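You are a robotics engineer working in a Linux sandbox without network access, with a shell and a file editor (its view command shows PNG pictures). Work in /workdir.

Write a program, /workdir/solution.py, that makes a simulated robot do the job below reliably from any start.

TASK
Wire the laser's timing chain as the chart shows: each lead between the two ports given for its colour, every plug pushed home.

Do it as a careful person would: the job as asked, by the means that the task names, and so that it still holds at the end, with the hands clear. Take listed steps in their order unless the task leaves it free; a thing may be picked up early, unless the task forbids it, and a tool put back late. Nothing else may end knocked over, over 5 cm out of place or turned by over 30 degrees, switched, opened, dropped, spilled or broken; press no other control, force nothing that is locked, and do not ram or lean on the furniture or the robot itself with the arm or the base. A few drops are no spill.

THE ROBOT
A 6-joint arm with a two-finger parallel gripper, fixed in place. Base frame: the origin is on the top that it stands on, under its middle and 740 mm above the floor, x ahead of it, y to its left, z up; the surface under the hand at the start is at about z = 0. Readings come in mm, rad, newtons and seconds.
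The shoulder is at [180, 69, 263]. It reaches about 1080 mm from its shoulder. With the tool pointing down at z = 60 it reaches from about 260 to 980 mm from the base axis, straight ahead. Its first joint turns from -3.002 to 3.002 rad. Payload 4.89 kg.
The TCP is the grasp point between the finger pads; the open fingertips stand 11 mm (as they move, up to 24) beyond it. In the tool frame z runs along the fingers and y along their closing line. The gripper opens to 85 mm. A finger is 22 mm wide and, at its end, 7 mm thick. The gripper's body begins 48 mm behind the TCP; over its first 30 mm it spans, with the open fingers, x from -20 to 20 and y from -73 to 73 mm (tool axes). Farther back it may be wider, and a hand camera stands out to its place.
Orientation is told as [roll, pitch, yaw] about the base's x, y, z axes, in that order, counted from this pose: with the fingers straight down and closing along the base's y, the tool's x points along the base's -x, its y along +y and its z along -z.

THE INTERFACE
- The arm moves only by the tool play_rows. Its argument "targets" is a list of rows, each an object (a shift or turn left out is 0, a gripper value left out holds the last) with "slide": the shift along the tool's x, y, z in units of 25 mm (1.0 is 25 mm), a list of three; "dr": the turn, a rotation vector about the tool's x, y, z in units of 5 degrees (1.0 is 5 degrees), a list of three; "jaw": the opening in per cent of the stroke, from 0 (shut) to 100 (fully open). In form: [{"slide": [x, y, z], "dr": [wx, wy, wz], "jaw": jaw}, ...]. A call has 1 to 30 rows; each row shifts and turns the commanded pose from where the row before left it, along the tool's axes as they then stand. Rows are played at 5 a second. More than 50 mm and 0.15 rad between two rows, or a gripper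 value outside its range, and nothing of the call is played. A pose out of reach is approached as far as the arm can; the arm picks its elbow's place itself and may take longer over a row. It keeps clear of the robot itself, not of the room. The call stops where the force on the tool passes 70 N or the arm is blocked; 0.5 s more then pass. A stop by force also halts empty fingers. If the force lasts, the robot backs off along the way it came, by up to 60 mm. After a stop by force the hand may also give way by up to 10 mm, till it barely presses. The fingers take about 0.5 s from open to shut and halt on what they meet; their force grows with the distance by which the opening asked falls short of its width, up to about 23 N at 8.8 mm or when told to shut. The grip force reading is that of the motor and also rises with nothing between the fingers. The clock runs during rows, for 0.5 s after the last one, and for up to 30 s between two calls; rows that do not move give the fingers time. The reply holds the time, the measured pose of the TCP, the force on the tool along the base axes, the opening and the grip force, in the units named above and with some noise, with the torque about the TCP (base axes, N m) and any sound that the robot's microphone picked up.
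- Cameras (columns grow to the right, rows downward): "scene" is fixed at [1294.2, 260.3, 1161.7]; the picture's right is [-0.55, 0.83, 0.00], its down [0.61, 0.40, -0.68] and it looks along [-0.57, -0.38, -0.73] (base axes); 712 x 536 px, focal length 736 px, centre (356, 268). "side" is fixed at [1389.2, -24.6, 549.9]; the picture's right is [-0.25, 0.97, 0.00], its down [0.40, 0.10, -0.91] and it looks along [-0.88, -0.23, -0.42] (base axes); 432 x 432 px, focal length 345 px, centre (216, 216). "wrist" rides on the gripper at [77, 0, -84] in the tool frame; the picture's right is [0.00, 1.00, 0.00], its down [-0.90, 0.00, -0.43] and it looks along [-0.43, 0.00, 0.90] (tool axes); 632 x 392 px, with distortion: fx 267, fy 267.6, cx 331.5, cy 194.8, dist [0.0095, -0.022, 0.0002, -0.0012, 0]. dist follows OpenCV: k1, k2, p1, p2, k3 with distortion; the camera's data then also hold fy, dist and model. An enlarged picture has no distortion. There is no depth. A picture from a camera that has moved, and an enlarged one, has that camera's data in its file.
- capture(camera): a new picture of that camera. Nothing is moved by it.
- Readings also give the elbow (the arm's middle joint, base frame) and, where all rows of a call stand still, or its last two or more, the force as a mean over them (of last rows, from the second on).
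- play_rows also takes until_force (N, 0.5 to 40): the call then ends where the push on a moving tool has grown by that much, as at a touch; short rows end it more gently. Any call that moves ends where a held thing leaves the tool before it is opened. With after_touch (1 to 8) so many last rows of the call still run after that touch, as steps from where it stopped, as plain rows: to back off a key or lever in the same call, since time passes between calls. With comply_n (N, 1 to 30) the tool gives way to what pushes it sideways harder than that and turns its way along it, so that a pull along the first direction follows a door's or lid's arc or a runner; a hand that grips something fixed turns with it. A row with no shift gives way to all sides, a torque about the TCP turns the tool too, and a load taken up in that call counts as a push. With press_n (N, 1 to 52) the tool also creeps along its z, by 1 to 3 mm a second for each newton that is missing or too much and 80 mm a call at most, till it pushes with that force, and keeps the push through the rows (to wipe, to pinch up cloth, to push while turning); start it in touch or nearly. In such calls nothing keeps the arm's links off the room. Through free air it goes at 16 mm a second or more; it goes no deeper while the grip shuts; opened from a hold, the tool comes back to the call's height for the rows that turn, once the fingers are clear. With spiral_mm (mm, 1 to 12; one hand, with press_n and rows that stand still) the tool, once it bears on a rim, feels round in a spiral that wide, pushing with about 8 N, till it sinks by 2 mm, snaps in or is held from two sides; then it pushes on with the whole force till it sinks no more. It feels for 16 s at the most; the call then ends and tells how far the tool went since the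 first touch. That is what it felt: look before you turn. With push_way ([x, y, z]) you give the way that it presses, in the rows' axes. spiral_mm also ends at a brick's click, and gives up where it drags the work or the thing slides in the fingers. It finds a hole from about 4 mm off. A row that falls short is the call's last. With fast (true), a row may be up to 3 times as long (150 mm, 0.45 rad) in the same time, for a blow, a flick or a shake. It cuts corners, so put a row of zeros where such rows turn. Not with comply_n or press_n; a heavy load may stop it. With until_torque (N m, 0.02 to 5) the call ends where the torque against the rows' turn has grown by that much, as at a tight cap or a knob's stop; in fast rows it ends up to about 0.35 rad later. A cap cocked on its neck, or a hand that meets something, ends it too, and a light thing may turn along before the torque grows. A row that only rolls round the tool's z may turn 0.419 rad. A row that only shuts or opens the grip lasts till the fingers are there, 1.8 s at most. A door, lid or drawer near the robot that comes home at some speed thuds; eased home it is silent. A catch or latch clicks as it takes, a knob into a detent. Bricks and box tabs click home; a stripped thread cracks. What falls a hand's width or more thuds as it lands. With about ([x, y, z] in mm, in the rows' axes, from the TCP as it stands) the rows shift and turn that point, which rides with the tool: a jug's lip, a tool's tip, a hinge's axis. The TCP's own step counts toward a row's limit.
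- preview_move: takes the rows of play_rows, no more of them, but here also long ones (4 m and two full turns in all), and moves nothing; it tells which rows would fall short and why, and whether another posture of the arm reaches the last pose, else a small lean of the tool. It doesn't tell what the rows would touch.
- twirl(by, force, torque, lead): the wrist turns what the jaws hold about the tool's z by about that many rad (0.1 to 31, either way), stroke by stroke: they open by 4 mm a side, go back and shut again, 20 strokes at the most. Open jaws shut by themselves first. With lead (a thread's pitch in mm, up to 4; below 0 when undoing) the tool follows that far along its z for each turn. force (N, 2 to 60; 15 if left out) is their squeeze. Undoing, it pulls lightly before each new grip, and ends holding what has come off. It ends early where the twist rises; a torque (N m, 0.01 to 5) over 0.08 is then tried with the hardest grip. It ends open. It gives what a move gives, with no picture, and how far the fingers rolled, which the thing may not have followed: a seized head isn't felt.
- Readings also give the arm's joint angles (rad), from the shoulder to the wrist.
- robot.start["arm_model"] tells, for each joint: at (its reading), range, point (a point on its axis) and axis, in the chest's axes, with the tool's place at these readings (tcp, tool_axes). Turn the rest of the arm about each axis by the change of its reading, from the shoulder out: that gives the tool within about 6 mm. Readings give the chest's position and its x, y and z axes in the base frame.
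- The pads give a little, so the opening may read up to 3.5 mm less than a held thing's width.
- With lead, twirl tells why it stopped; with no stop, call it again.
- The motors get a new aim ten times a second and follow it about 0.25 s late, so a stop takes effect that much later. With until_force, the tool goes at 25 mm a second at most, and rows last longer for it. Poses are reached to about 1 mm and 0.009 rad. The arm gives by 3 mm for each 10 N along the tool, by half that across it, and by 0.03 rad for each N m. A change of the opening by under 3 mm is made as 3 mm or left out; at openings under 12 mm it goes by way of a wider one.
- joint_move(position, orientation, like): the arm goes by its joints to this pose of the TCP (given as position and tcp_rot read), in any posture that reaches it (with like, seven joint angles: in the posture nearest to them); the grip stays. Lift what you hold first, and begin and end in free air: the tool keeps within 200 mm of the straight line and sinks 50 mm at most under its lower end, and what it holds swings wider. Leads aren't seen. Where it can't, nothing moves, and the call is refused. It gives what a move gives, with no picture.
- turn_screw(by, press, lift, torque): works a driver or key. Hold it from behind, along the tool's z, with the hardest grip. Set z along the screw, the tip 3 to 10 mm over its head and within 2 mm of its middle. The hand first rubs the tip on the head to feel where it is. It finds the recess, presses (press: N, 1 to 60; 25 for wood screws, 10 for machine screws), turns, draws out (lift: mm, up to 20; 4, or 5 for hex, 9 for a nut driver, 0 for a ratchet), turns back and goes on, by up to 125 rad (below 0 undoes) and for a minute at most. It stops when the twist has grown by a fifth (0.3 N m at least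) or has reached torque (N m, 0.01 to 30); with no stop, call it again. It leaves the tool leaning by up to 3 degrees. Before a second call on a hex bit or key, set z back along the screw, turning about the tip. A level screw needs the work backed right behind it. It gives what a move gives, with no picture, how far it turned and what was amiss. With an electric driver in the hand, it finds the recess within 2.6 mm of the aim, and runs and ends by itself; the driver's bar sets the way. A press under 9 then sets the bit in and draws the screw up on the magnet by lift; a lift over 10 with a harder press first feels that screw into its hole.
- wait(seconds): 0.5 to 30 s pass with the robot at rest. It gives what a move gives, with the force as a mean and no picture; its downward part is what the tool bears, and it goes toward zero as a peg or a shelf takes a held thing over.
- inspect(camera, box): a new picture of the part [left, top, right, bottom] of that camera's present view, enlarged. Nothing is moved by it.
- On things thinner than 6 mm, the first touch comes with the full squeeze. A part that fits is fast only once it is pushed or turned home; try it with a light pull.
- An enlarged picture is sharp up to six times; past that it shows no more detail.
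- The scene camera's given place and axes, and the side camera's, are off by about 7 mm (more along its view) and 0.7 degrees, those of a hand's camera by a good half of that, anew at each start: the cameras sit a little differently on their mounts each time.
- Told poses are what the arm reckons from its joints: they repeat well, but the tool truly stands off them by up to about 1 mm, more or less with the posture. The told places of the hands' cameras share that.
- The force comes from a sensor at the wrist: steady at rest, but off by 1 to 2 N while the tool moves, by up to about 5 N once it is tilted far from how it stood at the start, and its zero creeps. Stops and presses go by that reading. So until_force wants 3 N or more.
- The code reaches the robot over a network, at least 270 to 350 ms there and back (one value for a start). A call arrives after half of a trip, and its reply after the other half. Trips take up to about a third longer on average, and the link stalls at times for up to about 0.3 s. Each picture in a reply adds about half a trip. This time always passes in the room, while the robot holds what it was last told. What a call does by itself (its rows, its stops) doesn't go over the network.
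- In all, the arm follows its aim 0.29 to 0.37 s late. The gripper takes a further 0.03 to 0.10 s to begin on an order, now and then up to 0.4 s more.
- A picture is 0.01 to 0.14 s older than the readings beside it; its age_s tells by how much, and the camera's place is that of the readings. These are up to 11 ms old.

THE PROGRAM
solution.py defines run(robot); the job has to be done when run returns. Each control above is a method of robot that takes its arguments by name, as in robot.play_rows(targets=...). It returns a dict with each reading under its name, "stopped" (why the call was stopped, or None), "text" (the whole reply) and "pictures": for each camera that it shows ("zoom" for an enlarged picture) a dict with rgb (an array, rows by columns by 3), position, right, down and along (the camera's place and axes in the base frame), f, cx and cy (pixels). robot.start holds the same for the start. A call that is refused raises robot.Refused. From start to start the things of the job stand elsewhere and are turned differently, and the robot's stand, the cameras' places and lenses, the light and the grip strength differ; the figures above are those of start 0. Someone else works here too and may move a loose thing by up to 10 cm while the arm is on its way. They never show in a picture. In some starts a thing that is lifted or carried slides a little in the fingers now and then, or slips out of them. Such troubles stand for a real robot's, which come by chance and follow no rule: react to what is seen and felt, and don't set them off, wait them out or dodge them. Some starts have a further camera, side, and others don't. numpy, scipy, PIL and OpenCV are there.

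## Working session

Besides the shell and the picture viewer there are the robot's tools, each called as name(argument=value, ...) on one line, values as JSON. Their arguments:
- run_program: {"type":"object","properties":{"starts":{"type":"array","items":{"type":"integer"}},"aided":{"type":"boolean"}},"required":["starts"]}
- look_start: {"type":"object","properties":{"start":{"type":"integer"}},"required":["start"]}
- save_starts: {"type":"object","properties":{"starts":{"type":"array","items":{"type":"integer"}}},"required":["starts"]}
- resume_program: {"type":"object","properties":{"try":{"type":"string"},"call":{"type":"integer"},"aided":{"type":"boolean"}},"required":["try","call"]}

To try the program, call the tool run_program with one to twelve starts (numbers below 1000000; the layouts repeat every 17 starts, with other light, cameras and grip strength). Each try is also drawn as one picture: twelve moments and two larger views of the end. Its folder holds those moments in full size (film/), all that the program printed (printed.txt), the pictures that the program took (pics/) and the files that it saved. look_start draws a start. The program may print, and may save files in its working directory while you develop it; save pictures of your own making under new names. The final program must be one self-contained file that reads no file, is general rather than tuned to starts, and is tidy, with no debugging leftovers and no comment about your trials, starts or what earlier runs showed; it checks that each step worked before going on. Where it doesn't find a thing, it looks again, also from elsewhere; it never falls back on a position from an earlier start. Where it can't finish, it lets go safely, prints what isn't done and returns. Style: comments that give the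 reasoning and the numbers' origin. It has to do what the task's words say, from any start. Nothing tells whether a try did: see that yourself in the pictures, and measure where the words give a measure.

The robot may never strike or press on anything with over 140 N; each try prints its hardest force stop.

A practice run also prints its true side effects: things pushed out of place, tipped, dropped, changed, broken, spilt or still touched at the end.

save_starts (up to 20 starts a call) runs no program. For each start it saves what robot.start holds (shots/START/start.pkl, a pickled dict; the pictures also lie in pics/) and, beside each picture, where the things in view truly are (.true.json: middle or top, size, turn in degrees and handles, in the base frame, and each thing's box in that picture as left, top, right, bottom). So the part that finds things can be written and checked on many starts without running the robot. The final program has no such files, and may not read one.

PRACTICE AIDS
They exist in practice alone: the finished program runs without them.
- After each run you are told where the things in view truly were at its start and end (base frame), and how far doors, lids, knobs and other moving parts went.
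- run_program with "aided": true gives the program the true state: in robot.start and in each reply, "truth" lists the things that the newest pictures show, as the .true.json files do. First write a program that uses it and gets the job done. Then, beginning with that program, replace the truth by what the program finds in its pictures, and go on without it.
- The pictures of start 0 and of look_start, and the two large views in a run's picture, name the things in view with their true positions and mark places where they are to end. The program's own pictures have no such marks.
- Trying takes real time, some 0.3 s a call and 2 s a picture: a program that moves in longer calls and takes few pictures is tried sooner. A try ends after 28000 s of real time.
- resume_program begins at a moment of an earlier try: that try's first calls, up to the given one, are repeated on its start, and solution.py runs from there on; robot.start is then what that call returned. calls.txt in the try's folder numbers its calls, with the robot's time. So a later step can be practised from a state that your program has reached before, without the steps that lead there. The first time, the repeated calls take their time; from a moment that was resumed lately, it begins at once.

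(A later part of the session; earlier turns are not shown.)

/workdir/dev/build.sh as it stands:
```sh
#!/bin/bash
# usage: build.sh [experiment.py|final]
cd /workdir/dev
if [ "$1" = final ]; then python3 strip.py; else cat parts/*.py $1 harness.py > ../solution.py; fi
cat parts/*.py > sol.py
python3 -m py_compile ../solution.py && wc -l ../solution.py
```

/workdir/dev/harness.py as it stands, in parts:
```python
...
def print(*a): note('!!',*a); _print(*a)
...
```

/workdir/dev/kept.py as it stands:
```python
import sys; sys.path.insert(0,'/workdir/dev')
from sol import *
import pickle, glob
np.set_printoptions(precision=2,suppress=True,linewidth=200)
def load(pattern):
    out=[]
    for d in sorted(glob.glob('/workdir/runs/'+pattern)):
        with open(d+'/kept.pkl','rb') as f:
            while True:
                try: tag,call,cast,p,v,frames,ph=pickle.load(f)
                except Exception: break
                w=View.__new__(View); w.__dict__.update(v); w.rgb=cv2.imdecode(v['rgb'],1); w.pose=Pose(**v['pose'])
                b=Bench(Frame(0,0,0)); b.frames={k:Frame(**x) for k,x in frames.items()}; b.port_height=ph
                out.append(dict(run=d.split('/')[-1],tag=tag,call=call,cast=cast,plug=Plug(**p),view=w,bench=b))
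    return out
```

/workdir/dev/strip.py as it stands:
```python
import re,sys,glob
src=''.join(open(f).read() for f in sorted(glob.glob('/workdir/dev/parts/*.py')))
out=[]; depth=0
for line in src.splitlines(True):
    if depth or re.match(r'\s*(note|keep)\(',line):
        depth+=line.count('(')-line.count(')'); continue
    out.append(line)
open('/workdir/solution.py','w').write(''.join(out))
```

run_program(starts=[4012,4013,4014,4015,4016,4017,4018,4019,4020,4021,4022,4023])

```text
start 4012: the program ran to its end; ended at 1067 s after 543 calls; force stops 0; side effects: none; picture: runs/041_start4012/film.png
truly, at the start (base frame, mm): green lead middle [746.0, -208.0, 3.0]; green plug middle [610.0, -123.0, 6.0], turned 63.0 degrees; green plug middle [592.0, -162.0, 6.0], turned 65.0 degrees; white lead middle [364.0, -169.0, 3.0]; white plug middle [476.0, -55.0, 7.0], turned -65.0 degrees; white plug middle [502.0, -89.0, 7.0], turned -130.0 degrees; red lead middle [726.0, -263.0, 3.0]; red plug middle [571.0, -246.0, 6.0], turned -93.0 degrees; red plug middle [564.0, -275.0, 6.0], turned -90.0 degrees; orange lead middle [276.0, -120.0, 4.0]; orange plug middle [424.0, -187.0, 7.0], turned 25.0 degrees; orange plug middle [396.0, -225.0, 7.0], turned -118.0 degrees; yellow lead middle [782.0, -323.0, 3.0]; yellow plug middle [622.0, -331.0, 7.0], turned 93.0 degrees; yellow plug middle [630.0, -373.0, 7.0], turned 59.0 degrees; blue lead middle [194.0, -388.0, 3.0]
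truly, at the end (base frame, mm): green lead middle [557.0, -374.0, 35.0]; green plug middle [372.0, -438.0, 40.0], turned 174.0 degrees; green plug middle [545.0, -438.0, 40.0], turned 172.0 degrees; white lead middle [299.0, -340.0, 23.0]; white plug middle [155.0, -438.0, 39.0], turned 139.0 degrees; white plug middle [455.0, -438.0, 40.0], turned -3.0 degrees; red lead middle [716.0, -381.0, 44.0]; red plug middle [820.0, -421.0, 40.0], turned -176.0 degrees; red plug middle [634.0, -437.0, 41.0], turned -1.0 degrees; orange lead middle [248.0, -290.0, 16.0]; orange plug middle [210.0, -438.0, 40.0], turned 1.0 degrees; orange plug middle [310.0, -438.0, 40.0], turned 174.0 degrees; yellow lead middle [667.0, -293.0, 14.0]; yellow plug middle [760.0, -423.0, 40.0], turned 174.0 degrees; yellow plug middle [590.0, -438.0, 39.0], turned 156.0 degrees; blue lead middle [280.0, -392.0, 16.0]
yellow lead to Q-SWITCH: the fingers shut to 18.5 mm
red lead to LAMP: the lead is caught
red lead to LAMP: the fingers came down on something
All twelve plugs are home.

start 4013: the program ran to its end; ended at 917 s after 473 calls; force stops 0; side effects: none; picture: runs/041_start4013/film.png
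truly, at the start (base frame, mm): green lead middle [839.0, -145.0, 3.0]; green plug middle [678.0, -124.0, 7.0], turned 82.0 degrees; green plug middle [683.0, -163.0, 7.0], turned 92.0 degrees; white lead middle [343.0, -104.0, 3.0]; white plug middle [496.0, -59.0, 7.0], turned 107.0 degrees; white plug middle [503.0, -101.0, 7.0], turned -91.0 degrees; red lead middle [674.0, -97.0, 4.0]; red plug middle [531.0, -165.0, 7.0], turned -52.0 degrees; red plug middle [556.0, -200.0, 7.0], turned -52.0 degrees; orange lead middle [290.0, -264.0, 4.0]; orange plug middle [453.0, -244.0, 6.0], turned 95.0 degrees; orange plug middle [443.0, -293.0, 6.0], turned 87.0 degrees; yellow lead middle [735.0, -253.0, 3.0]; yellow plug middle [582.0, -308.0, 7.0], turned -62.0 degrees; yellow plug middle [605.0, -344.0, 7.0], turned 115.0 degrees; blue lead middle [221.0, -283.0, 3.0]
truly, at the end (base frame, mm): green lead middle [464.0, -237.0, 15.0]; green plug middle [370.0, -388.0, 40.0], turned 177.0 degrees; green plug middle [545.0, -388.0, 40.0], turned 156.0 degrees; white lead middle [305.0, -274.0, 19.0]; white plug middle [155.0, -388.0, 39.0], turned 51.0 degrees; white plug middle [455.0, -388.0, 40.0], turned 149.0 degrees; red lead middle [719.0, -257.0, 20.0]; red plug middle [815.0, -388.0, 40.0], turned 145.0 degrees; red plug middle [635.0, -388.0, 39.0], turned 22.0 degrees; orange lead middle [202.0, -271.0, 14.0]; orange plug middle [210.0, -388.0, 40.0], turned 1.0 degrees; orange plug middle [310.0, -388.0, 40.0], turned 2.0 degrees; yellow lead middle [685.0, -254.0, 14.0]; yellow plug middle [755.0, -388.0, 39.0], turned 55.0 degrees; yellow plug middle [590.0, -388.0, 40.0], turned 49.0 degrees; blue lead middle [290.0, -319.0, 23.0]
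All twelve plugs are home.

start 4014: the program ran to its end; ended at 1017 s after 524 calls; force stops 0; side effects: none; picture: runs/041_start4014/film.png
truly, at the start (base frame, mm): green lead middle [699.0, 75.0, 3.0]; green plug middle [556.0, 2.0, 7.0], turned -45.0 degrees; green plug middle [581.0, -33.0, 7.0], turned 114.0 degrees; white lead middle [254.0, -31.0, 3.0]; white plug middle [414.0, -33.0, 7.0], turned 90.0 degrees; white plug middle [407.0, -76.0, 7.0], turned -108.0 degrees; red lead middle [648.0, -178.0, 3.0]; red plug middle [490.0, -152.0, 7.0], turned -82.0 degrees; red plug middle [489.0, -195.0, 7.0], turned 78.0 degrees; orange lead middle [167.0, -181.0, 3.0]; orange plug middle [320.0, -132.0, 7.0], turned 109.0 degrees; orange plug middle [327.0, -175.0, 7.0], turned -89.0 degrees; yellow lead middle [726.0, -287.0, 3.0]; yellow plug middle [576.0, -256.0, 7.0], turned -103.0 degrees; yellow plug middle [563.0, -297.0, 7.0], turned 69.0 degrees; blue lead middle [192.0, -314.0, 3.0]
truly, at the end (base frame, mm): green lead middle [409.0, -201.0, 20.0]; green plug middle [320.0, -338.0, 40.0], turned -179.0 degrees; green plug middle [495.0, -338.0, 40.0], turned 143.0 degrees; white lead middle [254.0, -231.0, 16.0]; white plug middle [105.0, -338.0, 40.0], turned 0.0 degrees; white plug middle [405.0, -338.0, 40.0], turned 156.0 degrees; red lead middle [673.0, -199.0, 16.0]; red plug middle [765.0, -338.0, 40.0], turned 9.0 degrees; red plug middle [585.0, -338.0, 40.0], turned 152.0 degrees; orange lead middle [267.0, -243.0, 25.0]; orange plug middle [160.0, -338.0, 40.0], turned -3.0 degrees; orange plug middle [260.0, -338.0, 40.0], turned 180.0 degrees; yellow lead middle [637.0, -206.0, 16.0]; yellow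 plug middle [705.0, -338.0, 40.0], turned 13.0 degrees; yellow plug middle [540.0, -338.0, 40.0], turned 2.0 degrees; blue lead middle [248.0, -261.0, 15.0]
orange lead to MONITOR: the fingers came down on something
All twelve plugs are home.

start 4015: the program ran to its end; ended at 889 s after 490 calls; force stops 0; side effects: none; picture: runs/041_start4015/film.png
truly, at the start (base frame, mm): green lead middle [815.0, -238.0, 4.0]; green plug middle [672.0, -173.0, 6.0], turned 82.0 degrees; green plug middle [655.0, -211.0, 7.0], turned 115.0 degrees; white lead middle [232.0, -221.0, 3.0]; white plug middle [361.0, -119.0, 7.0], turned 98.0 degrees; white plug middle [377.0, -163.0, 7.0], turned -44.0 degrees; red lead middle [782.0, -227.0, 4.0]; red plug middle [623.0, -255.0, 6.0], turned 105.0 degrees; red plug middle [637.0, -293.0, 6.0], turned 109.0 degrees; orange lead middle [268.0, -179.0, 4.0]; orange plug middle [424.0, -218.0, 7.0], turned 70.0 degrees; orange plug middle [408.0, -258.0, 7.0], turned 75.0 degrees; yellow lead middle [697.0, -332.0, 3.0]; yellow plug middle [539.0, -303.0, 7.0], turned -56.0 degrees; yellow plug middle [558.0, -341.0, 7.0], turned 111.0 degrees; blue lead middle [270.0, -402.0, 3.0]
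truly, at the end (base frame, mm): green lead middle [466.0, -349.0, 20.0]; green plug middle [545.0, -438.0, 40.0], turned 11.0 degrees; green plug middle [370.0, -438.0, 39.0], turned 1.0 degrees; white lead middle [281.0, -316.0, 30.0]; white plug middle [152.0, -411.0, 40.0], turned 3.0 degrees; white plug middle [454.0, -438.0, 40.0], turned 19.0 degrees; red lead middle [726.0, -303.0, 15.0]; red plug middle [815.0, -438.0, 40.0], turned 3.0 degrees; red plug middle [635.0, -438.0, 40.0], turned 140.0 degrees; orange lead middle [258.0, -293.0, 22.0]; orange plug middle [207.0, -414.0, 40.0], turned 4.0 degrees; orange plug middle [310.0, -438.0, 40.0], turned 172.0 degrees; yellow lead middle [753.0, -391.0, 15.0]; yellow plug middle [755.0, -438.0, 40.0], turned 4.0 degrees; yellow plug middle [590.0, -438.0, 40.0], turned 53.0 degrees; blue lead middle [300.0, -347.0, 20.0]
green lead to C: the fingers came down on something
All twelve plugs are home.

start 4016: the program ran to its end; ended at 1002 s after 535 calls; force stops 1, the hardest at 70 N; side effects: none; picture: runs/041_start4016/film.png
truly, at the start (base frame, mm): green lead middle [505.0, -556.0, 3.0]; green plug middle [432.0, -413.0, 7.0], turned -135.0 degrees; green plug middle [397.0, -438.0, 7.0], turned 24.0 degrees; white lead middle [198.0, -111.0, 3.0]; white plug middle [288.0, -243.0, 7.0], turned 36.0 degrees; white plug middle [250.0, -262.0, 7.0], turned -162.0 degrees; red lead middle [297.0, -598.0, 3.0]; red plug middle [241.0, -444.0, 6.0], turned 26.0 degrees; red plug middle [205.0, -471.0, 6.0], turned 26.0 degrees; orange lead middle [111.0, -240.0, 3.0]; orange plug middle [232.0, -345.0, 7.0], turned 50.0 degrees; orange plug middle [199.0, -374.0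, 7.0], turned -148.0 degrees; yellow lead middle [325.0, -775.0, 3.0]; yellow plug middle [309.0, -615.0, 7.0], turned 7.0 degrees; yellow plug middle [266.0, -626.0, 7.0], turned -133.0 degrees; blue lead middle [-44.0, -316.0, 3.0]
truly, at the end (base frame, mm): green lead middle [133.0, -439.0, 24.0]; green plug middle [58.0, -465.0, 40.0], turned 134.0 degrees; green plug middle [181.0, -589.0, 40.0], turned 35.0 degrees; white lead middle [53.0, -325.0, 31.0]; white plug middle [-94.0, -313.0, 40.0], turned -44.0 degrees; white plug middle [118.0, -526.0, 40.0], turned 134.0 degrees; red lead middle [409.0, -697.0, 17.0]; red plug middle [373.0, -780.0, 40.0], turned 136.0 degrees; red plug middle [245.0, -653.0, 40.0], turned 131.0 degrees; orange lead middle [77.0, -275.0, 16.0]; orange plug middle [-55.0, -352.0, 39.0], turned -41.0 degrees; orange plug middle [15.0, -423.0, 40.0], turned -43.0 degrees; yellow lead middle [331.0, -712.0, 10.0]; yellow plug middle [330.0, -737.0, 40.0], turned -36.0 degrees; yellow plug middle [213.0, -621.0, 40.0], turned 136.0 degrees; blue lead middle [61.0, -369.0, 20.0]
yellow lead to B: the fingers came down on something
blue lead to TRIG: the fingers shut to 0.0 mm
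All twelve plugs are home.

start 4017: the program ran to its end; ended at 913 s after 472 calls; force stops 0; side effects: none; picture: runs/041_start4017/film.png
truly, at the start (base frame, mm): green lead middle [700.0, 5.0, 3.0]; green plug middle [553.0, -59.0, 7.0], turned -49.0 degrees; green plug middle [575.0, -96.0, 7.0], turned 111.0 degrees; white lead middle [300.0, -70.0, 3.0]; white plug middle [461.0, -39.0, 6.0], turned 93.0 degrees; white plug middle [456.0, -83.0, 6.0], turned 93.0 degrees; red lead middle [723.0, -288.0, 4.0]; red plug middle [592.0, -187.0, 7.0], turned -116.0 degrees; red plug middle [584.0, -222.0, 7.0], turned 105.0 degrees; orange lead middle [336.0, -149.0, 3.0]; orange plug middle [486.0, -205.0, 6.0], turned -114.0 degrees; orange plug middle [466.0, -242.0, 6.0], turned -118.0 degrees; yellow lead middle [656.0, -285.0, 3.0]; yellow plug middle [492.0, -301.0, 7.0], turned -72.0 degrees; yellow plug middle [511.0, -344.0, 7.0], turned 97.0 degrees; blue lead middle [248.0, -324.0, 3.0]
truly, at the end (base frame, mm): green lead middle [461.0, -237.0, 15.0]; green plug middle [370.0, -388.0, 41.0], turned -174.0 degrees; green plug middle [545.0, -388.0, 40.0], turned 165.0 degrees; white lead middle [301.0, -276.0, 25.0]; white plug middle [155.0, -388.0, 40.0], turned 175.0 degrees; white plug middle [455.0, -388.0, 40.0], turned 2.0 degrees; red lead middle [781.0, -278.0, 16.0]; red plug middle [818.0, -345.0, 40.0], turned -165.0 degrees; red plug middle [635.0, -388.0, 40.0], turned 179.0 degrees; orange lead middle [267.0, -239.0, 17.0]; orange plug middle [210.0, -388.0, 40.0], turned 180.0 degrees; orange plug middle [310.0, -388.0, 40.0], turned 178.0 degrees; yellow lead middle [713.0, -275.0, 13.0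]; yellow plug middle [758.0, -345.0, 40.0], turned 4.0 degrees; yellow plug middle [590.0, -388.0, 40.0], turned 117.0 degrees; blue lead middle [301.0, -301.0, 28.0]
All twelve plugs are home.

start 4018: the program ran to its end; ended at 986 s after 503 calls; force stops 0; side effects: none; picture: runs/041_start4018/film.png
truly, at the start (base frame, mm): green lead middle [694.0, -33.0, 3.0]; green plug middle [536.0, -63.0, 7.0], turned -62.0 degrees; green plug middle [550.0, -103.0, 7.0], turned 98.0 degrees; white lead middle [318.0, -193.0, 3.0]; white plug middle [473.0, -145.0, 7.0], turned 108.0 degrees; white plug middle [476.0, -188.0, 7.0], turned -86.0 degrees; red lead middle [774.0, -193.0, 3.0]; red plug middle [616.0, -171.0, 7.0], turned -80.0 degrees; red plug middle [615.0, -214.0, 7.0], turned 79.0 degrees; orange lead middle [235.0, -254.0, 3.0]; orange plug middle [382.0, -191.0, 7.0], turned 106.0 degrees; orange plug middle [394.0, -234.0, 7.0], turned -88.0 degrees; yellow lead middle [699.0, -356.0, 3.0]; yellow plug middle [560.0, -276.0, 7.0], turned -102.0 degrees; yellow plug middle [544.0, -315.0, 7.0], turned 57.0 degrees; blue lead middle [185.0, -364.0, 3.0]
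truly, at the end (base frame, mm): green lead middle [456.0, -253.0, 19.0]; green plug middle [370.0, -388.0, 40.0], turned 2.0 degrees; green plug middle [545.0, -388.0, 39.0], turned 149.0 degrees; white lead middle [304.0, -274.0, 26.0]; white plug middle [455.0, -388.0, 40.0], turned 14.0 degrees; white plug middle [155.0, -388.0, 40.0], turned 177.0 degrees; red lead middle [726.0, -250.0, 17.0]; red plug middle [815.0, -388.0, 40.0], turned 175.0 degrees; red plug middle [635.0, -388.0, 40.0], turned 15.0 degrees; orange lead middle [260.0, -241.0, 12.0]; orange plug middle [210.0, -388.0, 40.0], turned 175.0 degrees; orange plug middle [310.0, -388.0, 39.0], turned 171.0 degrees; yellow lead middle [685.0, -253.0, 14.0]; yellow plug middle [755.0, -388.0, 40.0], turned 10.0 degrees; yellow plug middle [590.0, -388.0, 40.0], turned 22.0 degrees; blue lead middle [273.0, -348.0, 17.0]
blue lead to TRIG: the fingers came down on something
white lead to E: the fingers came down on something
All twelve plugs are home.

start 4019: the program ran to its end; ended at 1004 s after 515 calls; force stops 0; side effects: none; picture: runs/041_start4019/film.png
truly, at the start (base frame, mm): green lead middle [838.0, -11.0, 3.0]; green plug middle [681.0, 18.0, 7.0], turned -82.0 degrees; green plug middle [679.0, -25.0, 7.0], turned 77.0 degrees; white lead middle [245.0, -24.0, 3.0]; white plug middle [386.0, 59.0, 7.0], turned -79.0 degrees; white plug middle [396.0, 17.0, 7.0], turned 107.0 degrees; red lead middle [622.0, -248.0, 3.0]; red plug middle [468.0, -211.0, 7.0], turned 78.0 degrees; red plug middle [459.0, -253.0, 7.0], turned 34.0 degrees; orange lead middle [317.0, -2.0, 4.0]; orange plug middle [471.0, -51.0, 6.0], turned -113.0 degrees; orange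 plug middle [449.0, -89.0, 7.0], turned -112.0 degrees; yellow lead middle [815.0, -228.0, 3.0]; yellow plug middle [658.0, -193.0, 7.0], turned -53.0 degrees; yellow plug middle [656.0, -246.0, 7.0], turned 114.0 degrees; blue lead middle [236.0, -205.0, 3.0]
truly, at the end (base frame, mm): green lead middle [466.0, -151.0, 20.0]; green plug middle [370.0, -288.0, 40.0], turned -179.0 degrees; green plug middle [545.0, -288.0, 40.0], turned 17.0 degrees; white lead middle [302.0, -176.0, 20.0]; white plug middle [154.0, -255.0, 40.0], turned -11.0 degrees; white plug middle [455.0, -288.0, 40.0], turned 11.0 degrees; red lead middle [783.0, -238.0, 11.0]; red plug middle [815.0, -288.0, 40.0], turned 10.0 degrees; red plug middle [635.0, -288.0, 40.0], turned 1.0 degrees; orange lead middle [265.0, -143.0, 23.0]; orange plug middle [208.0, -266.0, 40.0], turned 168.0 degrees; orange plug middle [310.0, -288.0, 40.0], turned 3.0 degrees; yellow lead middle [739.0, -201.0, 14.0]; yellow plug middle [755.0, -288.0, 40.0], turned 28.0 degrees; yellow plug middle [590.0, -288.0, 40.0], turned 7.0 degrees; blue lead middle [308.0, -189.0, 14.0]
All twelve plugs are home.

start 4020: the program ran to its end; ended at 1142 s after 646 calls; force stops 0; side effects: none; picture: runs/041_start4020/film.png
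truly, at the start (base frame, mm): green lead middle [591.0, -154.0, 3.0]; green plug middle [451.0, -231.0, 7.0], turned -43.0 degrees; green plug middle [477.0, -266.0, 7.0], turned 116.0 degrees; white lead middle [243.0, -65.0, 3.0]; white plug middle [395.0, -115.0, 7.0], turned 67.0 degrees; white plug middle [380.0, -149.0, 7.0], turned -152.0 degrees; red lead middle [810.0, -188.0, 3.0]; red plug middle [652.0, -213.0, 7.0], turned 140.0 degrees; red plug middle [664.0, -254.0, 7.0], turned 114.0 degrees; orange lead middle [355.0, -51.0, 3.0]; orange plug middle [503.0, -114.0, 7.0], turned 108.0 degrees; orange plug middle [481.0, -151.0, 7.0], turned 71.0 degrees; yellow lead middle [730.0, -201.0, 3.0]; yellow plug middle [590.0, -277.0, 6.0], turned 127.0 degrees; yellow plug middle [614.0, -312.0, 6.0], turned 129.0 degrees; blue lead middle [220.0, -288.0, 3.0]
truly, at the end (base frame, mm): green lead middle [462.0, -250.0, 19.0]; green plug middle [545.0, -388.0, 40.0], turned 177.0 degrees; green plug middle [370.0, -388.0, 40.0], turned 146.0 degrees; white lead middle [313.0, -242.0, 19.0]; white plug middle [455.0, -388.0, 40.0], turned 121.0 degrees; white plug middle [156.0, -372.0, 40.0], turned 173.0 degrees; red lead middle [709.0, -250.0, 15.0]; red plug middle [817.0, -372.0, 40.0], turned -179.0 degrees; red plug middle [635.0, -388.0, 40.0], turned 176.0 degrees; orange lead middle [233.0, -240.0, 16.0]; orange plug middle [211.0, -375.0, 40.0], turned 8.0 degrees; orange plug middle [310.0, -388.0, 40.0], turned 80.0 degrees; yellow lead middle [654.0, -257.0, 18.0]; yellow plug middle [757.0, -373.0, 40.0], turned 89.0 degrees; yellow plug middle [590.0, -387.0, 40.0], turned -179.0 degrees; blue lead middle [304.0, -295.0, 21.0]
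white lead to E: the port can't be reached with the plug held so
white lead to E: the fingers came down on something
red lead to LAMP: the fingers shut to 0.0 mm
red lead to LAMP: the lead is caught
red lead to LAMP: the lead is caught
red lead to LAMP: its other plug has come out of A
red lead to A: the lead is caught
All twelve plugs are home.

start 4021: the program ran to its end; ended at 847 s after 474 calls; force stops 0; side effects: none; picture: runs/041_start4021/film.png
truly, at the start (base frame, mm): green lead middle [756.0, -111.0, 3.0]; green plug middle [596.0, -131.0, 7.0], turned -65.0 degrees; green plug middle [607.0, -172.0, 7.0], turned 94.0 degrees; white lead middle [353.0, -174.0, 6.0]; white plug middle [492.0, -167.0, 7.0], turned 123.0 degrees; white plug middle [511.0, -206.0, 7.0], turned 120.0 degrees; red lead middle [727.0, -302.0, 3.0]; red plug middle [594.0, -241.0, 7.0], turned -124.0 degrees; red plug middle [567.0, -275.0, 7.0], turned 47.0 degrees; orange lead middle [263.0, -116.0, 3.0]; orange plug middle [414.0, -170.0, 7.0], turned -137.0 degrees; orange plug middle [394.0, -208.0, 7.0], turned -131.0 degrees; yellow lead middle [780.0, -366.0, 3.0]; yellow plug middle [628.0, -331.0, 7.0], turned -100.0 degrees; yellow plug middle [618.0, -373.0, 7.0], turned 74.0 degrees; blue lead middle [324.0, -413.0, 3.0]
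truly, at the end (base frame, mm): green lead middle [461.0, -286.0, 16.0]; green plug middle [370.0, -438.0, 39.0], turned 164.0 degrees; green plug middle [545.0, -438.0, 40.0], turned 6.0 degrees; white lead middle [308.0, -329.0, 21.0]; white plug middle [155.0, -438.0, 40.0], turned 32.0 degrees; white plug middle [455.0, -438.0, 39.0], turned 79.0 degrees; red lead middle [707.0, -283.0, 15.0]; red plug middle [816.0, -401.0, 40.0], turned 78.0 degrees; red plug middle [635.0, -438.0, 40.0], turned 174.0 degrees; orange lead middle [233.0, -294.0, 20.0]; orange plug middle [210.0, -438.0, 39.0], turned 17.0 degrees; orange plug middle [310.0, -438.0, 40.0], turned 160.0 degrees; yellow lead middle [738.0, -348.0, 14.0]; yellow plug middle [757.0, -413.0, 39.0], turned 107.0 degrees; yellow plug middle [590.0, -438.0, 40.0], turned 84.0 degrees; blue lead middle [303.0, -348.0, 21.0]
All twelve plugs are home.

start 4022: the program ran to its end; ended at 931 s after 463 calls; force stops 0; side effects: none; picture: runs/041_start4022/film.png
truly, at the start (base frame, mm): green lead middle [822.0, -247.0, 3.0]; green plug middle [691.0, -154.0, 7.0], turned -71.0 degrees; green plug middle [671.0, -192.0, 7.0], turned 16.0 degrees; white lead middle [221.0, -223.0, 3.0]; white plug middle [359.0, -143.0, 7.0], turned 121.0 degrees; white plug middle [376.0, -183.0, 7.0], turned -77.0 degrees; red lead middle [806.0, -351.0, 3.0]; red plug middle [651.0, -313.0, 7.0], turned 63.0 degrees; red plug middle [646.0, -357.0, 6.0], turned -95.0 degrees; orange lead middle [306.0, -329.0, 3.0]; orange plug middle [450.0, -259.0, 7.0], turned -172.0 degrees; orange plug middle [463.0, -300.0, 7.0], turned 109.0 degrees; yellow lead middle [730.0, -342.0, 5.0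]; yellow plug middle [576.0, -373.0, 7.0], turned 98.0 degrees; yellow plug middle [590.0, -413.0, 7.0], turned 106.0 degrees; blue lead middle [208.0, -456.0, 3.0]
truly, at the end (base frame, mm): green lead middle [461.0, -301.0, 20.0]; green plug middle [370.0, -438.0, 40.0], turned 174.0 degrees; green plug middle [545.0, -438.0, 39.0], turned 66.0 degrees; white lead middle [307.0, -326.0, 20.0]; white plug middle [155.0, -438.0, 40.0], turned 96.0 degrees; white plug middle [455.0, -438.0, 39.0], turned 160.0 degrees; red lead middle [792.0, -354.0, 17.0]; red plug middle [822.0, -423.0, 40.0], turned 176.0 degrees; red plug middle [635.0, -438.0, 40.0], turned 160.0 degrees; orange lead middle [250.0, -290.0, 15.0]; orange plug middle [210.0, -438.0, 40.0], turned 165.0 degrees; orange plug middle [310.0, -438.0, 40.0], turned 12.0 degrees; yellow lead middle [749.0, -338.0, 23.0]; yellow plug middle [762.0, -421.0, 39.0], turned 6.0 degrees; yellow plug middle [590.0, -438.0, 40.0], turned 1.0 degrees; blue lead middle [285.0, -410.0, 10.0]
All twelve plugs are home.

start 4023: the program ran to its end; ended at 900 s after 478 calls; force stops 0; side effects: none; picture: runs/041_start4023/film.png
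truly, at the start (base frame, mm): green lead middle [738.0, -145.0, 3.0]; green plug middle [583.0, -186.0, 7.0], turned -57.0 degrees; green plug middle [600.0, -225.0, 7.0], turned 102.0 degrees; white lead middle [272.0, -164.0, 3.0]; white plug middle [430.0, -191.0, 7.0], turned 81.0 degrees; white plug middle [417.0, -232.0, 7.0], turned -117.0 degrees; red lead middle [583.0, -402.0, 3.0]; red plug middle [434.0, -343.0, 7.0], turned -94.0 degrees; red plug middle [424.0, -384.0, 7.0], turned 66.0 degrees; orange lead middle [171.0, -200.0, 3.0]; orange plug middle [326.0, -241.0, 7.0], turned 76.0 degrees; orange plug middle [309.0, -281.0, 7.0], turned -122.0 degrees; yellow lead middle [798.0, -366.0, 3.0]; yellow plug middle [638.0, -363.0, 7.0], turned -73.0 degrees; yellow plug middle [642.0, -405.0, 7.0], turned 86.0 degrees; blue lead middle [171.0, -328.0, 3.0]
truly, at the end (base frame, mm): green lead middle [412.0, -287.0, 15.0]; green plug middle [320.0, -438.0, 39.0], turned 167.0 degrees; green plug middle [495.0, -438.0, 40.0], turned 163.0 degrees; white lead middle [260.0, -316.0, 20.0]; white plug middle [104.0, -415.0, 40.0], turned -2.0 degrees; white plug middle [405.0, -438.0, 40.0], turned 54.0 degrees; red lead middle [702.0, -402.0, 12.0]; red plug middle [765.0, -438.0, 39.0], turned 87.0 degrees; red plug middle [585.0, -438.0, 40.0], turned 9.0 degrees; orange lead middle [171.0, -294.0, 14.0]; orange plug middle [159.0, -415.0, 39.0], turned 114.0 degrees; orange plug middle [260.0, -438.0, 40.0], turned 7.0 degrees; yellow lead middle [678.0, -309.0, 16.0]; yellow plug middle [540.0, -438.0, 40.0], turned 168.0 degrees; yellow plug middle [705.0, -438.0, 40.0], turned 4.0 degrees; blue lead middle [253.0, -313.0, 16.0]
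All twelve plugs are home.
```

```bash
cd /workdir; ls runs | grep ^041; ls runs/041_start4016 runs/041_start4016/film; ls runs/041_start4016/pics | tail -5; grep -n -i "stop" runs/041_start4016/calls.txt | head -20; sed -n 1,5p runs/041_start4016/calls.txt
```

```text
041_start4012
041_start4013
041_start4014
041_start4015
041_start4016
041_start4017
041_start4018
041_start4019
041_start4020
041_start4021
041_start4022
041_start4023
runs/041_start4016:
calls.txt
film
film.png
pics
printed.txt
solution.py

runs/041_start4016/film:
00_0s.png
01_34s.png
02_67s.png
03_113s.png
04_142s.png
05_233s.png
06_290s.png
07_425s.png
08_530s.png
09_727s.png
10_866s.png
11_1002s.png
578_zoom.png
581_zoom.json
581_zoom.png
584_zoom.json
584_zoom.png
1 5.0 s play_rows
2 5.3 s inspect
3 7.9 s play_rows
4 8.2 s inspect
5 10.2 s play_rows
```

View /workdir/runs/041_start4016/film.png

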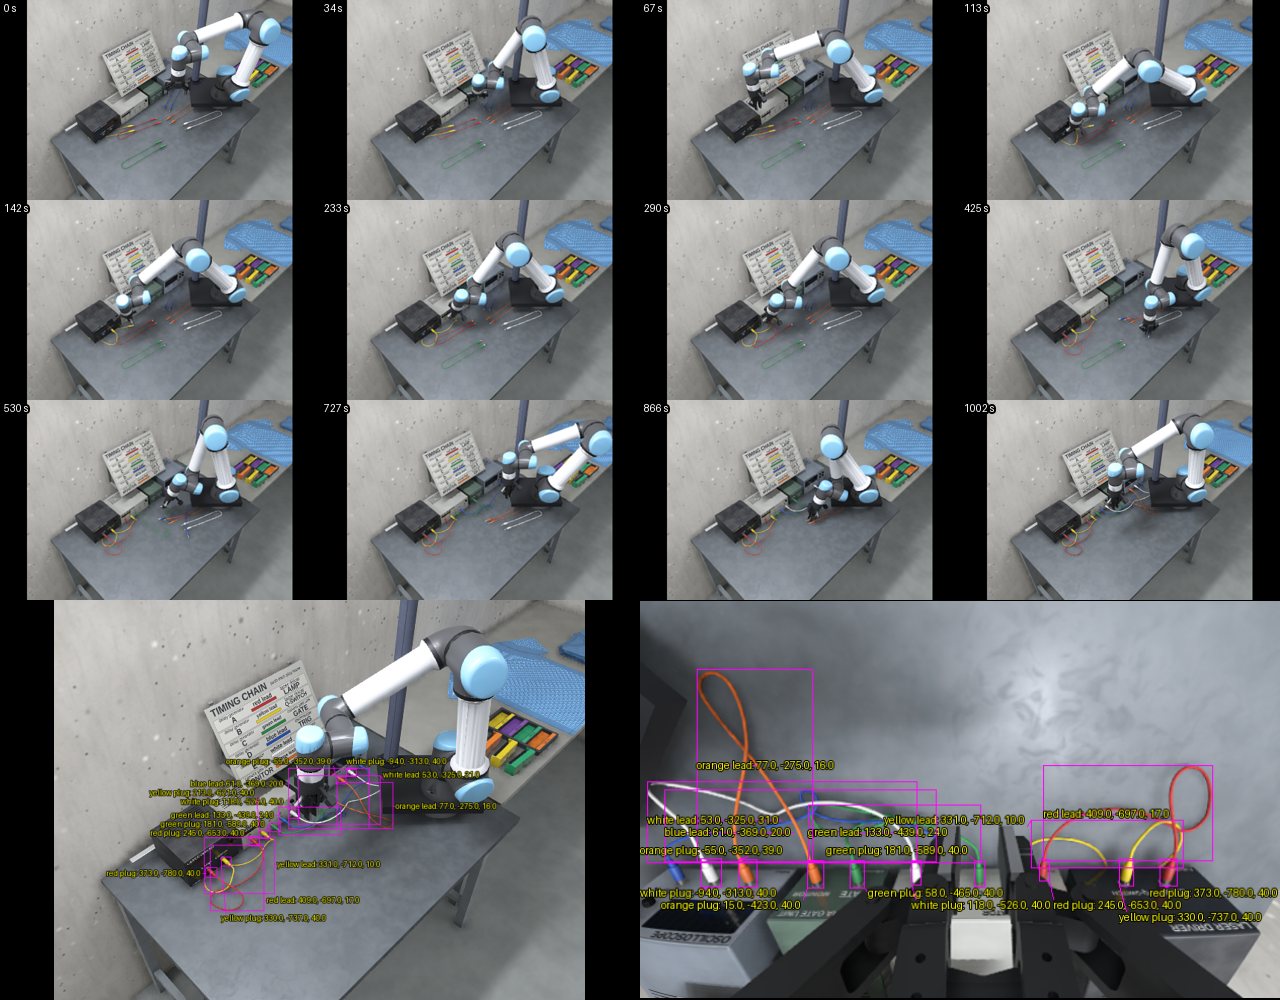

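```bash
cd /workdir; cat runs/041_start4016/printed.txt; awk '{print $4}' runs/041_start4016/calls.txt | sort | uniq -c; awk 'NF>4' runs/041_start4016/calls.txt | head; cat runs/041_start4016/pics/584_zoom.json; echo; cat dev/harness.py; cat dev/t49.py
```

```text
yellow lead to B: the fingers came down on something
blue lead to TRIG: the fingers shut to 0.0 mm
All twelve plugs are home.
    103 inspect
    380 play_rows
     40 preview_move
     12 wait
{"position": [1.2, -216.4, 227.7], "right": [0.7064, -0.7078, 0.0035], "down": [-0.5177, -0.5133, 0.6845], "along": [-0.4828, -0.4854, -0.729], "f": 1011.1, "cx": 311.6, "cy": 354.5, "age_s": 0.036}

# ===================== development harness (not part of the final program) =====================
import pickle as _pickle, time as _time
np.set_printoptions(precision=2, suppress=True, linewidth=200)
class _Recorder:
    def __init__(self, robot):
        self._r = robot; self.Refused = robot.Refused; self.start = robot.start; self.calls = 0
        self._f = open('log.pkl', 'wb'); self._put('start', {}, robot.start)
    def _put(self, name, kw, rep):
        if isinstance(rep, dict):
            rep = dict(rep)
            rep['pictures'] = {k: dict(v, rgb=cv2.imencode('.webp', v['rgb'], [cv2.IMWRITE_WEBP_QUALITY, 97])[1]) for k, v in rep.get('pictures', {}).items()}
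        _pickle.dump((name, kw, rep), self._f); self._f.flush()
    def __getattr__(self, name):
        def call(**kw):
            try: rep = getattr(self._r, name)(**kw)
            except self.Refused as e:
                self._put(name, kw, str(e)); print('REFUSED', name, e); raise
            self.calls += 1
            self._put(name, kw, rep)
            return rep
        return call
_real_run = run
def run(robot):
    t = _time.time(); c = _time.process_time()
    try: _real_run(_Recorder(robot))
    finally: print('real %.0f s, cpu %.0f s' % (_time.time() - t, _time.process_time() - c))
_R=[None]
_init=_Recorder.__init__
def _init2(self,robot): _init(self,robot); _R[0]=self
_Recorder.__init__=_init2
_notes=open('notes.txt','w')
def note(*a,level=1):
    _notes.write('[%d] '%_R[0].calls+' '.join(str(x) for x in a)+'\n'); _notes.flush()
_print=print
def print(*a): note('!!',*a); _print(*a)
_kept=open('kept.pkl','wb')
def keep(tag,job,view,plug=None):
    p=plug or job.arm.held or Plug('red',UP,UP)
    _pickle.dump((tag,_R[0].calls,job.cast,dict(colour=p.colour,tip=p.tip,axis=p.axis),vars(view)|{'leads':None,'filled':set(job.bench.filled),'pose':vars(getattr(view,'pose',job.arm.now)),'rgb':cv2.imencode('.webp',view.rgb,[cv2.IMWRITE_WEBP_QUALITY, 101 if tag!='down' else 100])[1]},
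        {k:vars(f) for k,f in job.bench.frames.items()},job.bench.port_height),_kept); _kept.flush()
from kept import *
import logs
np.set_printoptions(precision=1,suppress=True,linewidth=200)
for run in sys.argv[1:]:
    ks=load(run); bench=ks[0]['bench']
    L=logs.read(run,False)
    last={}
    for i,(n,kw,rep) in enumerate(L):
        if isinstance(rep,dict) and rep.get('truth'):
            for t in rep['truth']:
                if 'plug' in t['name']:
                    m=np.array(t['centre'])
                    for port in COLOURS:
                        if COLOURS[port] in t['name']:
                            d=(m-bench.port(port))@bench.panel(port).axes.T-[0,17,0]
                            if np.abs(d).max()<15: last.setdefault(port,[]).append((i,d))
    print(run,' '.join(f"{p}:{v[-1][1][0]:.0f},{v[-1][1][1]:.0f}" for p,v in last.items()))
```

```bash
cd /workdir/dev; cat > t60.py <<'EOF'
import sys,glob,os,cv2,numpy as np
runs=sys.argv[1:]
tiles=[]
for r in runs:
    fs=sorted(glob.glob(f'../runs/{r}/pics/*_zoom.png'),key=lambda f:int(os.path.basename(f).split('_')[0]))[-16:]
    got=[]
    for f in fs[::-1]:
        im=cv2.imread(f); h,w=im.shape[:2]
        c=im[int(h*.42):int(h*.58),int(w*.44):int(w*.56)].astype(float)
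        b=((c[...,0]+12)/(c[...,2]+12)>1.9).mean()
        if b>0.2: got.append((f,im))
    for f,im in got[:2][::-1]:
        h,w=im.shape[:2]
        t=cv2.resize(im,(310,192),interpolation=cv2.INTER_AREA)
        cv2.putText(t,r[-4:]+' '+os.path.basename(f)[:3],(3,14),0,0.5,(0,255,255),1)
        tiles.append(t)
    print(r,len(got))
while len(tiles)%4: tiles.append(0*tiles[0])
cv2.imwrite('m1.png',np.vstack([np.hstack(tiles[i:i+4]) for i in range(0,len(tiles),4)]))
EOF
python3 t60.py $(ls ../runs | grep ^041)
```

```text
041_start4012 2
041_start4013 2
041_start4014 2
041_start4015 2
041_start4016 1
041_start4017 2
041_start4018 2
041_start4019 1
041_start4020 2
041_start4021 2
041_start4022 2
041_start4023 2
```

View /workdir/dev/m1.png

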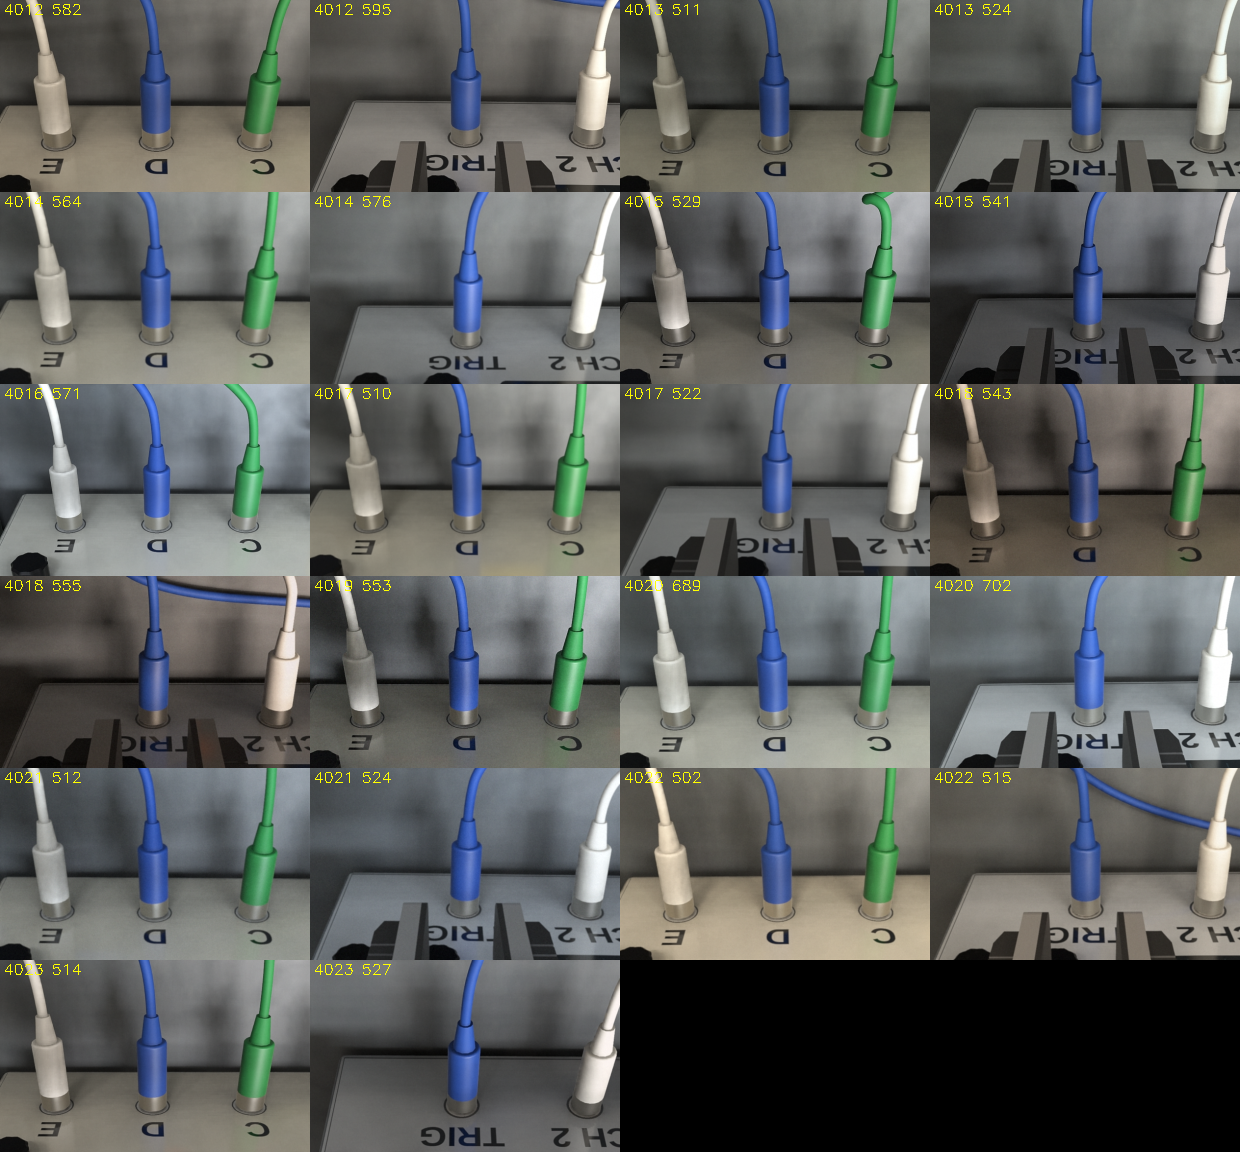

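```bash
cd /workdir/dev; cat > t61.py <<'EOF'
import sys,glob,os,cv2,numpy as np
def last(r): return sorted(glob.glob(f'../runs/041_start{r}/pics/*_zoom.png'),key=lambda f:int(os.path.basename(f).split('_')[0]))
tiles=[]
def add(r,f):
    t=cv2.resize(cv2.imread(f),(310,192),interpolation=cv2.INTER_AREA)
    cv2.putText(t,str(r)+' '+os.path.basename(f)[:3],(3,14),0,0.5,(0,255,255),1); tiles.append(t)
for r in (4016,4019):
    for f in last(r)[-4:]: add(r,f)
for r in (4015,4020,4023):
    for f in last(r)[-3:-1]: add(r,f)
for r in (4012,4017,4020,4021,4022):
    for f in last(r)[-12:-10]: add(r,f)
while len(tiles)%4: tiles.append(0*tiles[0])
cv2.imwrite('m1.png',np.vstack([np.hstack(tiles[i:i+4]) for i in range(0,len(tiles),4)]))
EOF
python3 t61.py
```

```text
(no output)
```

View /workdir/dev/m1.png

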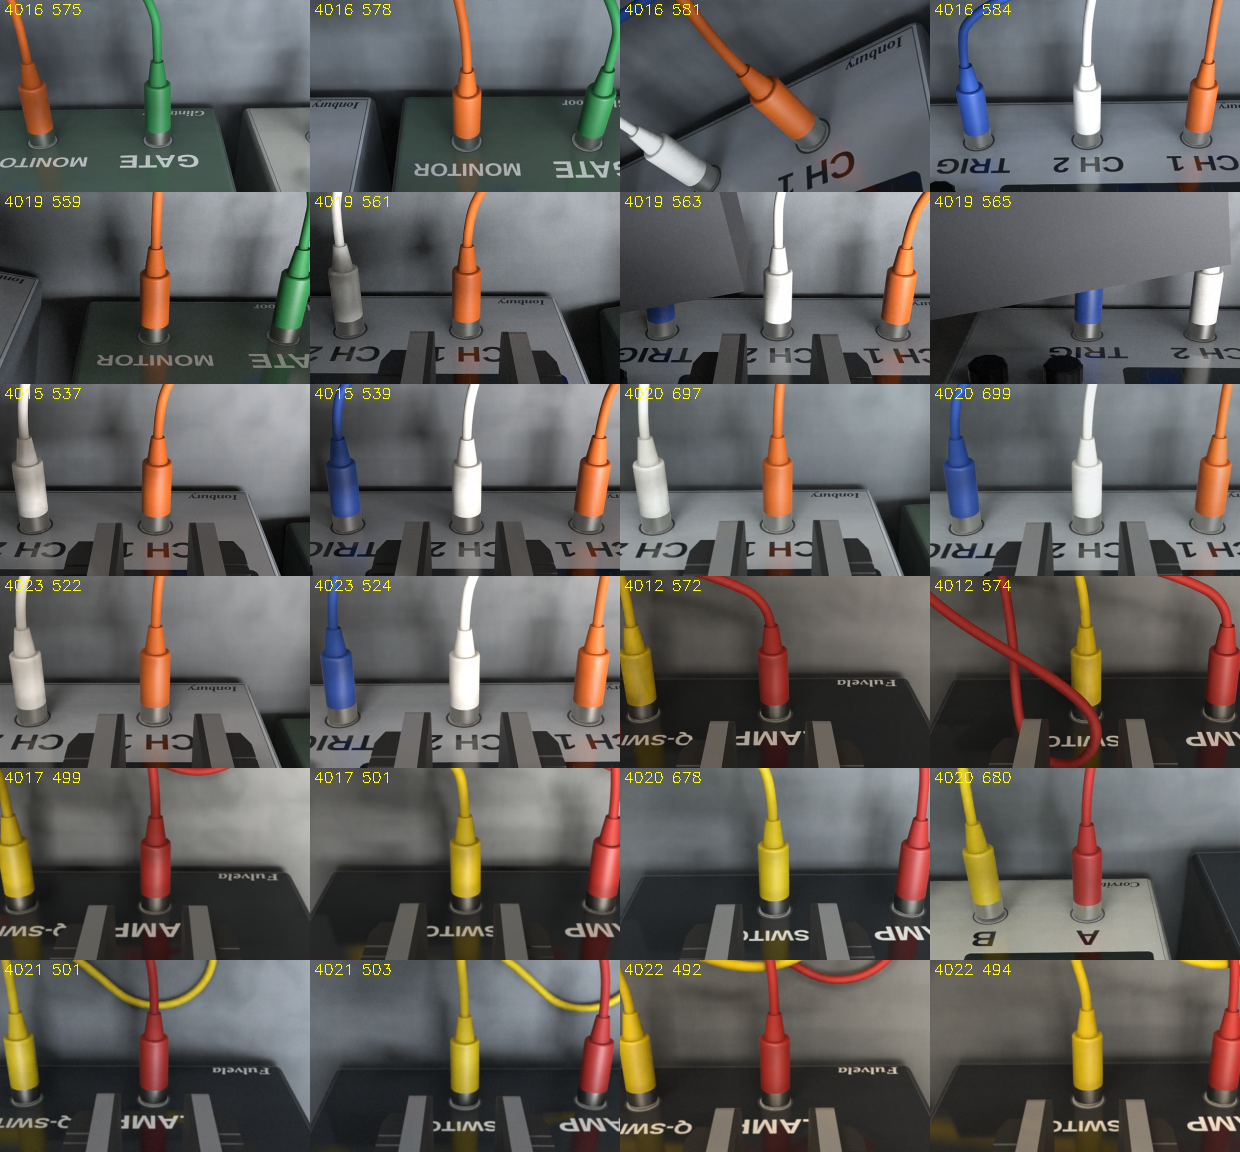

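```bash
cd /workdir; cp solution.py dev/old/final_v34.py; tail -32 runs/041_start4016/calls.txt | tr '\n' ';'; echo; ls runs/041_start4016/pics | grep json | tail -16 | tr '\n' ' '; cat dev/logs.py; cat dev/n.sh; cat dev/empty.py
```

```text
504 967.3 s play_rows;505 967.6 s inspect;506 968.2 s preview_move;507 970.2 s play_rows;508 970.5 s inspect;509 974.4 s play_rows;510 974.7 s inspect;511 976.4 s play_rows;512 976.7 s inspect;513 978.6 s play_rows;514 978.9 s inspect;515 980.4 s play_rows;516 980.8 s inspect;517 982.3 s play_rows;518 982.6 s inspect;519 984.3 s play_rows;520 984.6 s inspect;521 986.1 s play_rows;522 986.5 s inspect;523 988.1 s play_rows;524 988.4 s inspect;525 989.1 s preview_move;526 990.5 s play_rows;527 990.8 s inspect;528 991.5 s preview_move;529 993.5 s play_rows;530 993.8 s inspect;531 994.6 s preview_move;532 997.4 s play_rows;533 997.7 s inspect;534 998.8 s preview_move;535 1001.9 s play_rows;
526_zoom.json 528_zoom.json 536_zoom.json 556_zoom.json 559_zoom.json 561_zoom.json 563_zoom.json 565_zoom.json 567_zoom.json 569_zoom.json 571_zoom.json 573_zoom.json 575_zoom.json 578_zoom.json 581_zoom.json 584_zoom.json import pickle, cv2, numpy as np, sys
def read(d,pics=True):
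    out=[]
    with open(f'/workdir/runs/{d}/log.pkl','rb') as f:
        while True:
            try: n,kw,rep=pickle.load(f)
            except Exception: break
            if pics and isinstance(rep,dict):
                for p in rep['pictures'].values(): p['rgb']=cv2.imdecode(p['rgb'],1)
            out.append((n,kw,rep))
    return out
if __name__=='__main__':
    L=read(sys.argv[1],False); a=int(sys.argv[2]); b=int(sys.argv[3]) if len(sys.argv)>3 else len(L)
    for i,(n,kw,rep) in list(enumerate(L))[a:b]:
        if isinstance(rep,str): print(i,n,'REFUSED',rep); continue
        if n=='preview_move': print(i,'preview',len(kw['targets']),rep['text'][:260]); continue
        if 'position' in rep: print(i,n,len(kw.get('targets',[])),{k:v for k,v in kw.items() if k!='targets'},'t',rep['clock'],rep['position'],rep['tcp_rot'],'F',rep['ft_force'],'w',rep['grip_width'],(rep['stopped'] or '')[:60],{k:v for k,v in rep.items() if k not in ('position','tcp_rot','ft_force','ft_torque','grip_width','gripper_force','clock','joint angles','elbow','chest position','chest axes','text','pictures','stopped','truth','mean force','arm_model') and 'joints allow' not in k})
        else: print(i,n,kw)
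#!/bin/bash
grep -v -e "  ports" -e "  push True" -e "  held" -e "  sits" -e "  measured" /workdir/runs/$1/notes.txt | cut -c1-190 | awk '{ if ($2=="hold") {printf " | %s %s %s %s %s", $3,$4,$5,$6,$7} else printf "\n%s", $0 }' | sed -e 's/Hold(tilt=//' -e 's/back=//' -e 's/sink=//'; echo
```

```bash
cd /workdir/dev; ./build.sh empty.py
```

```text
2019 ../solution.py
```

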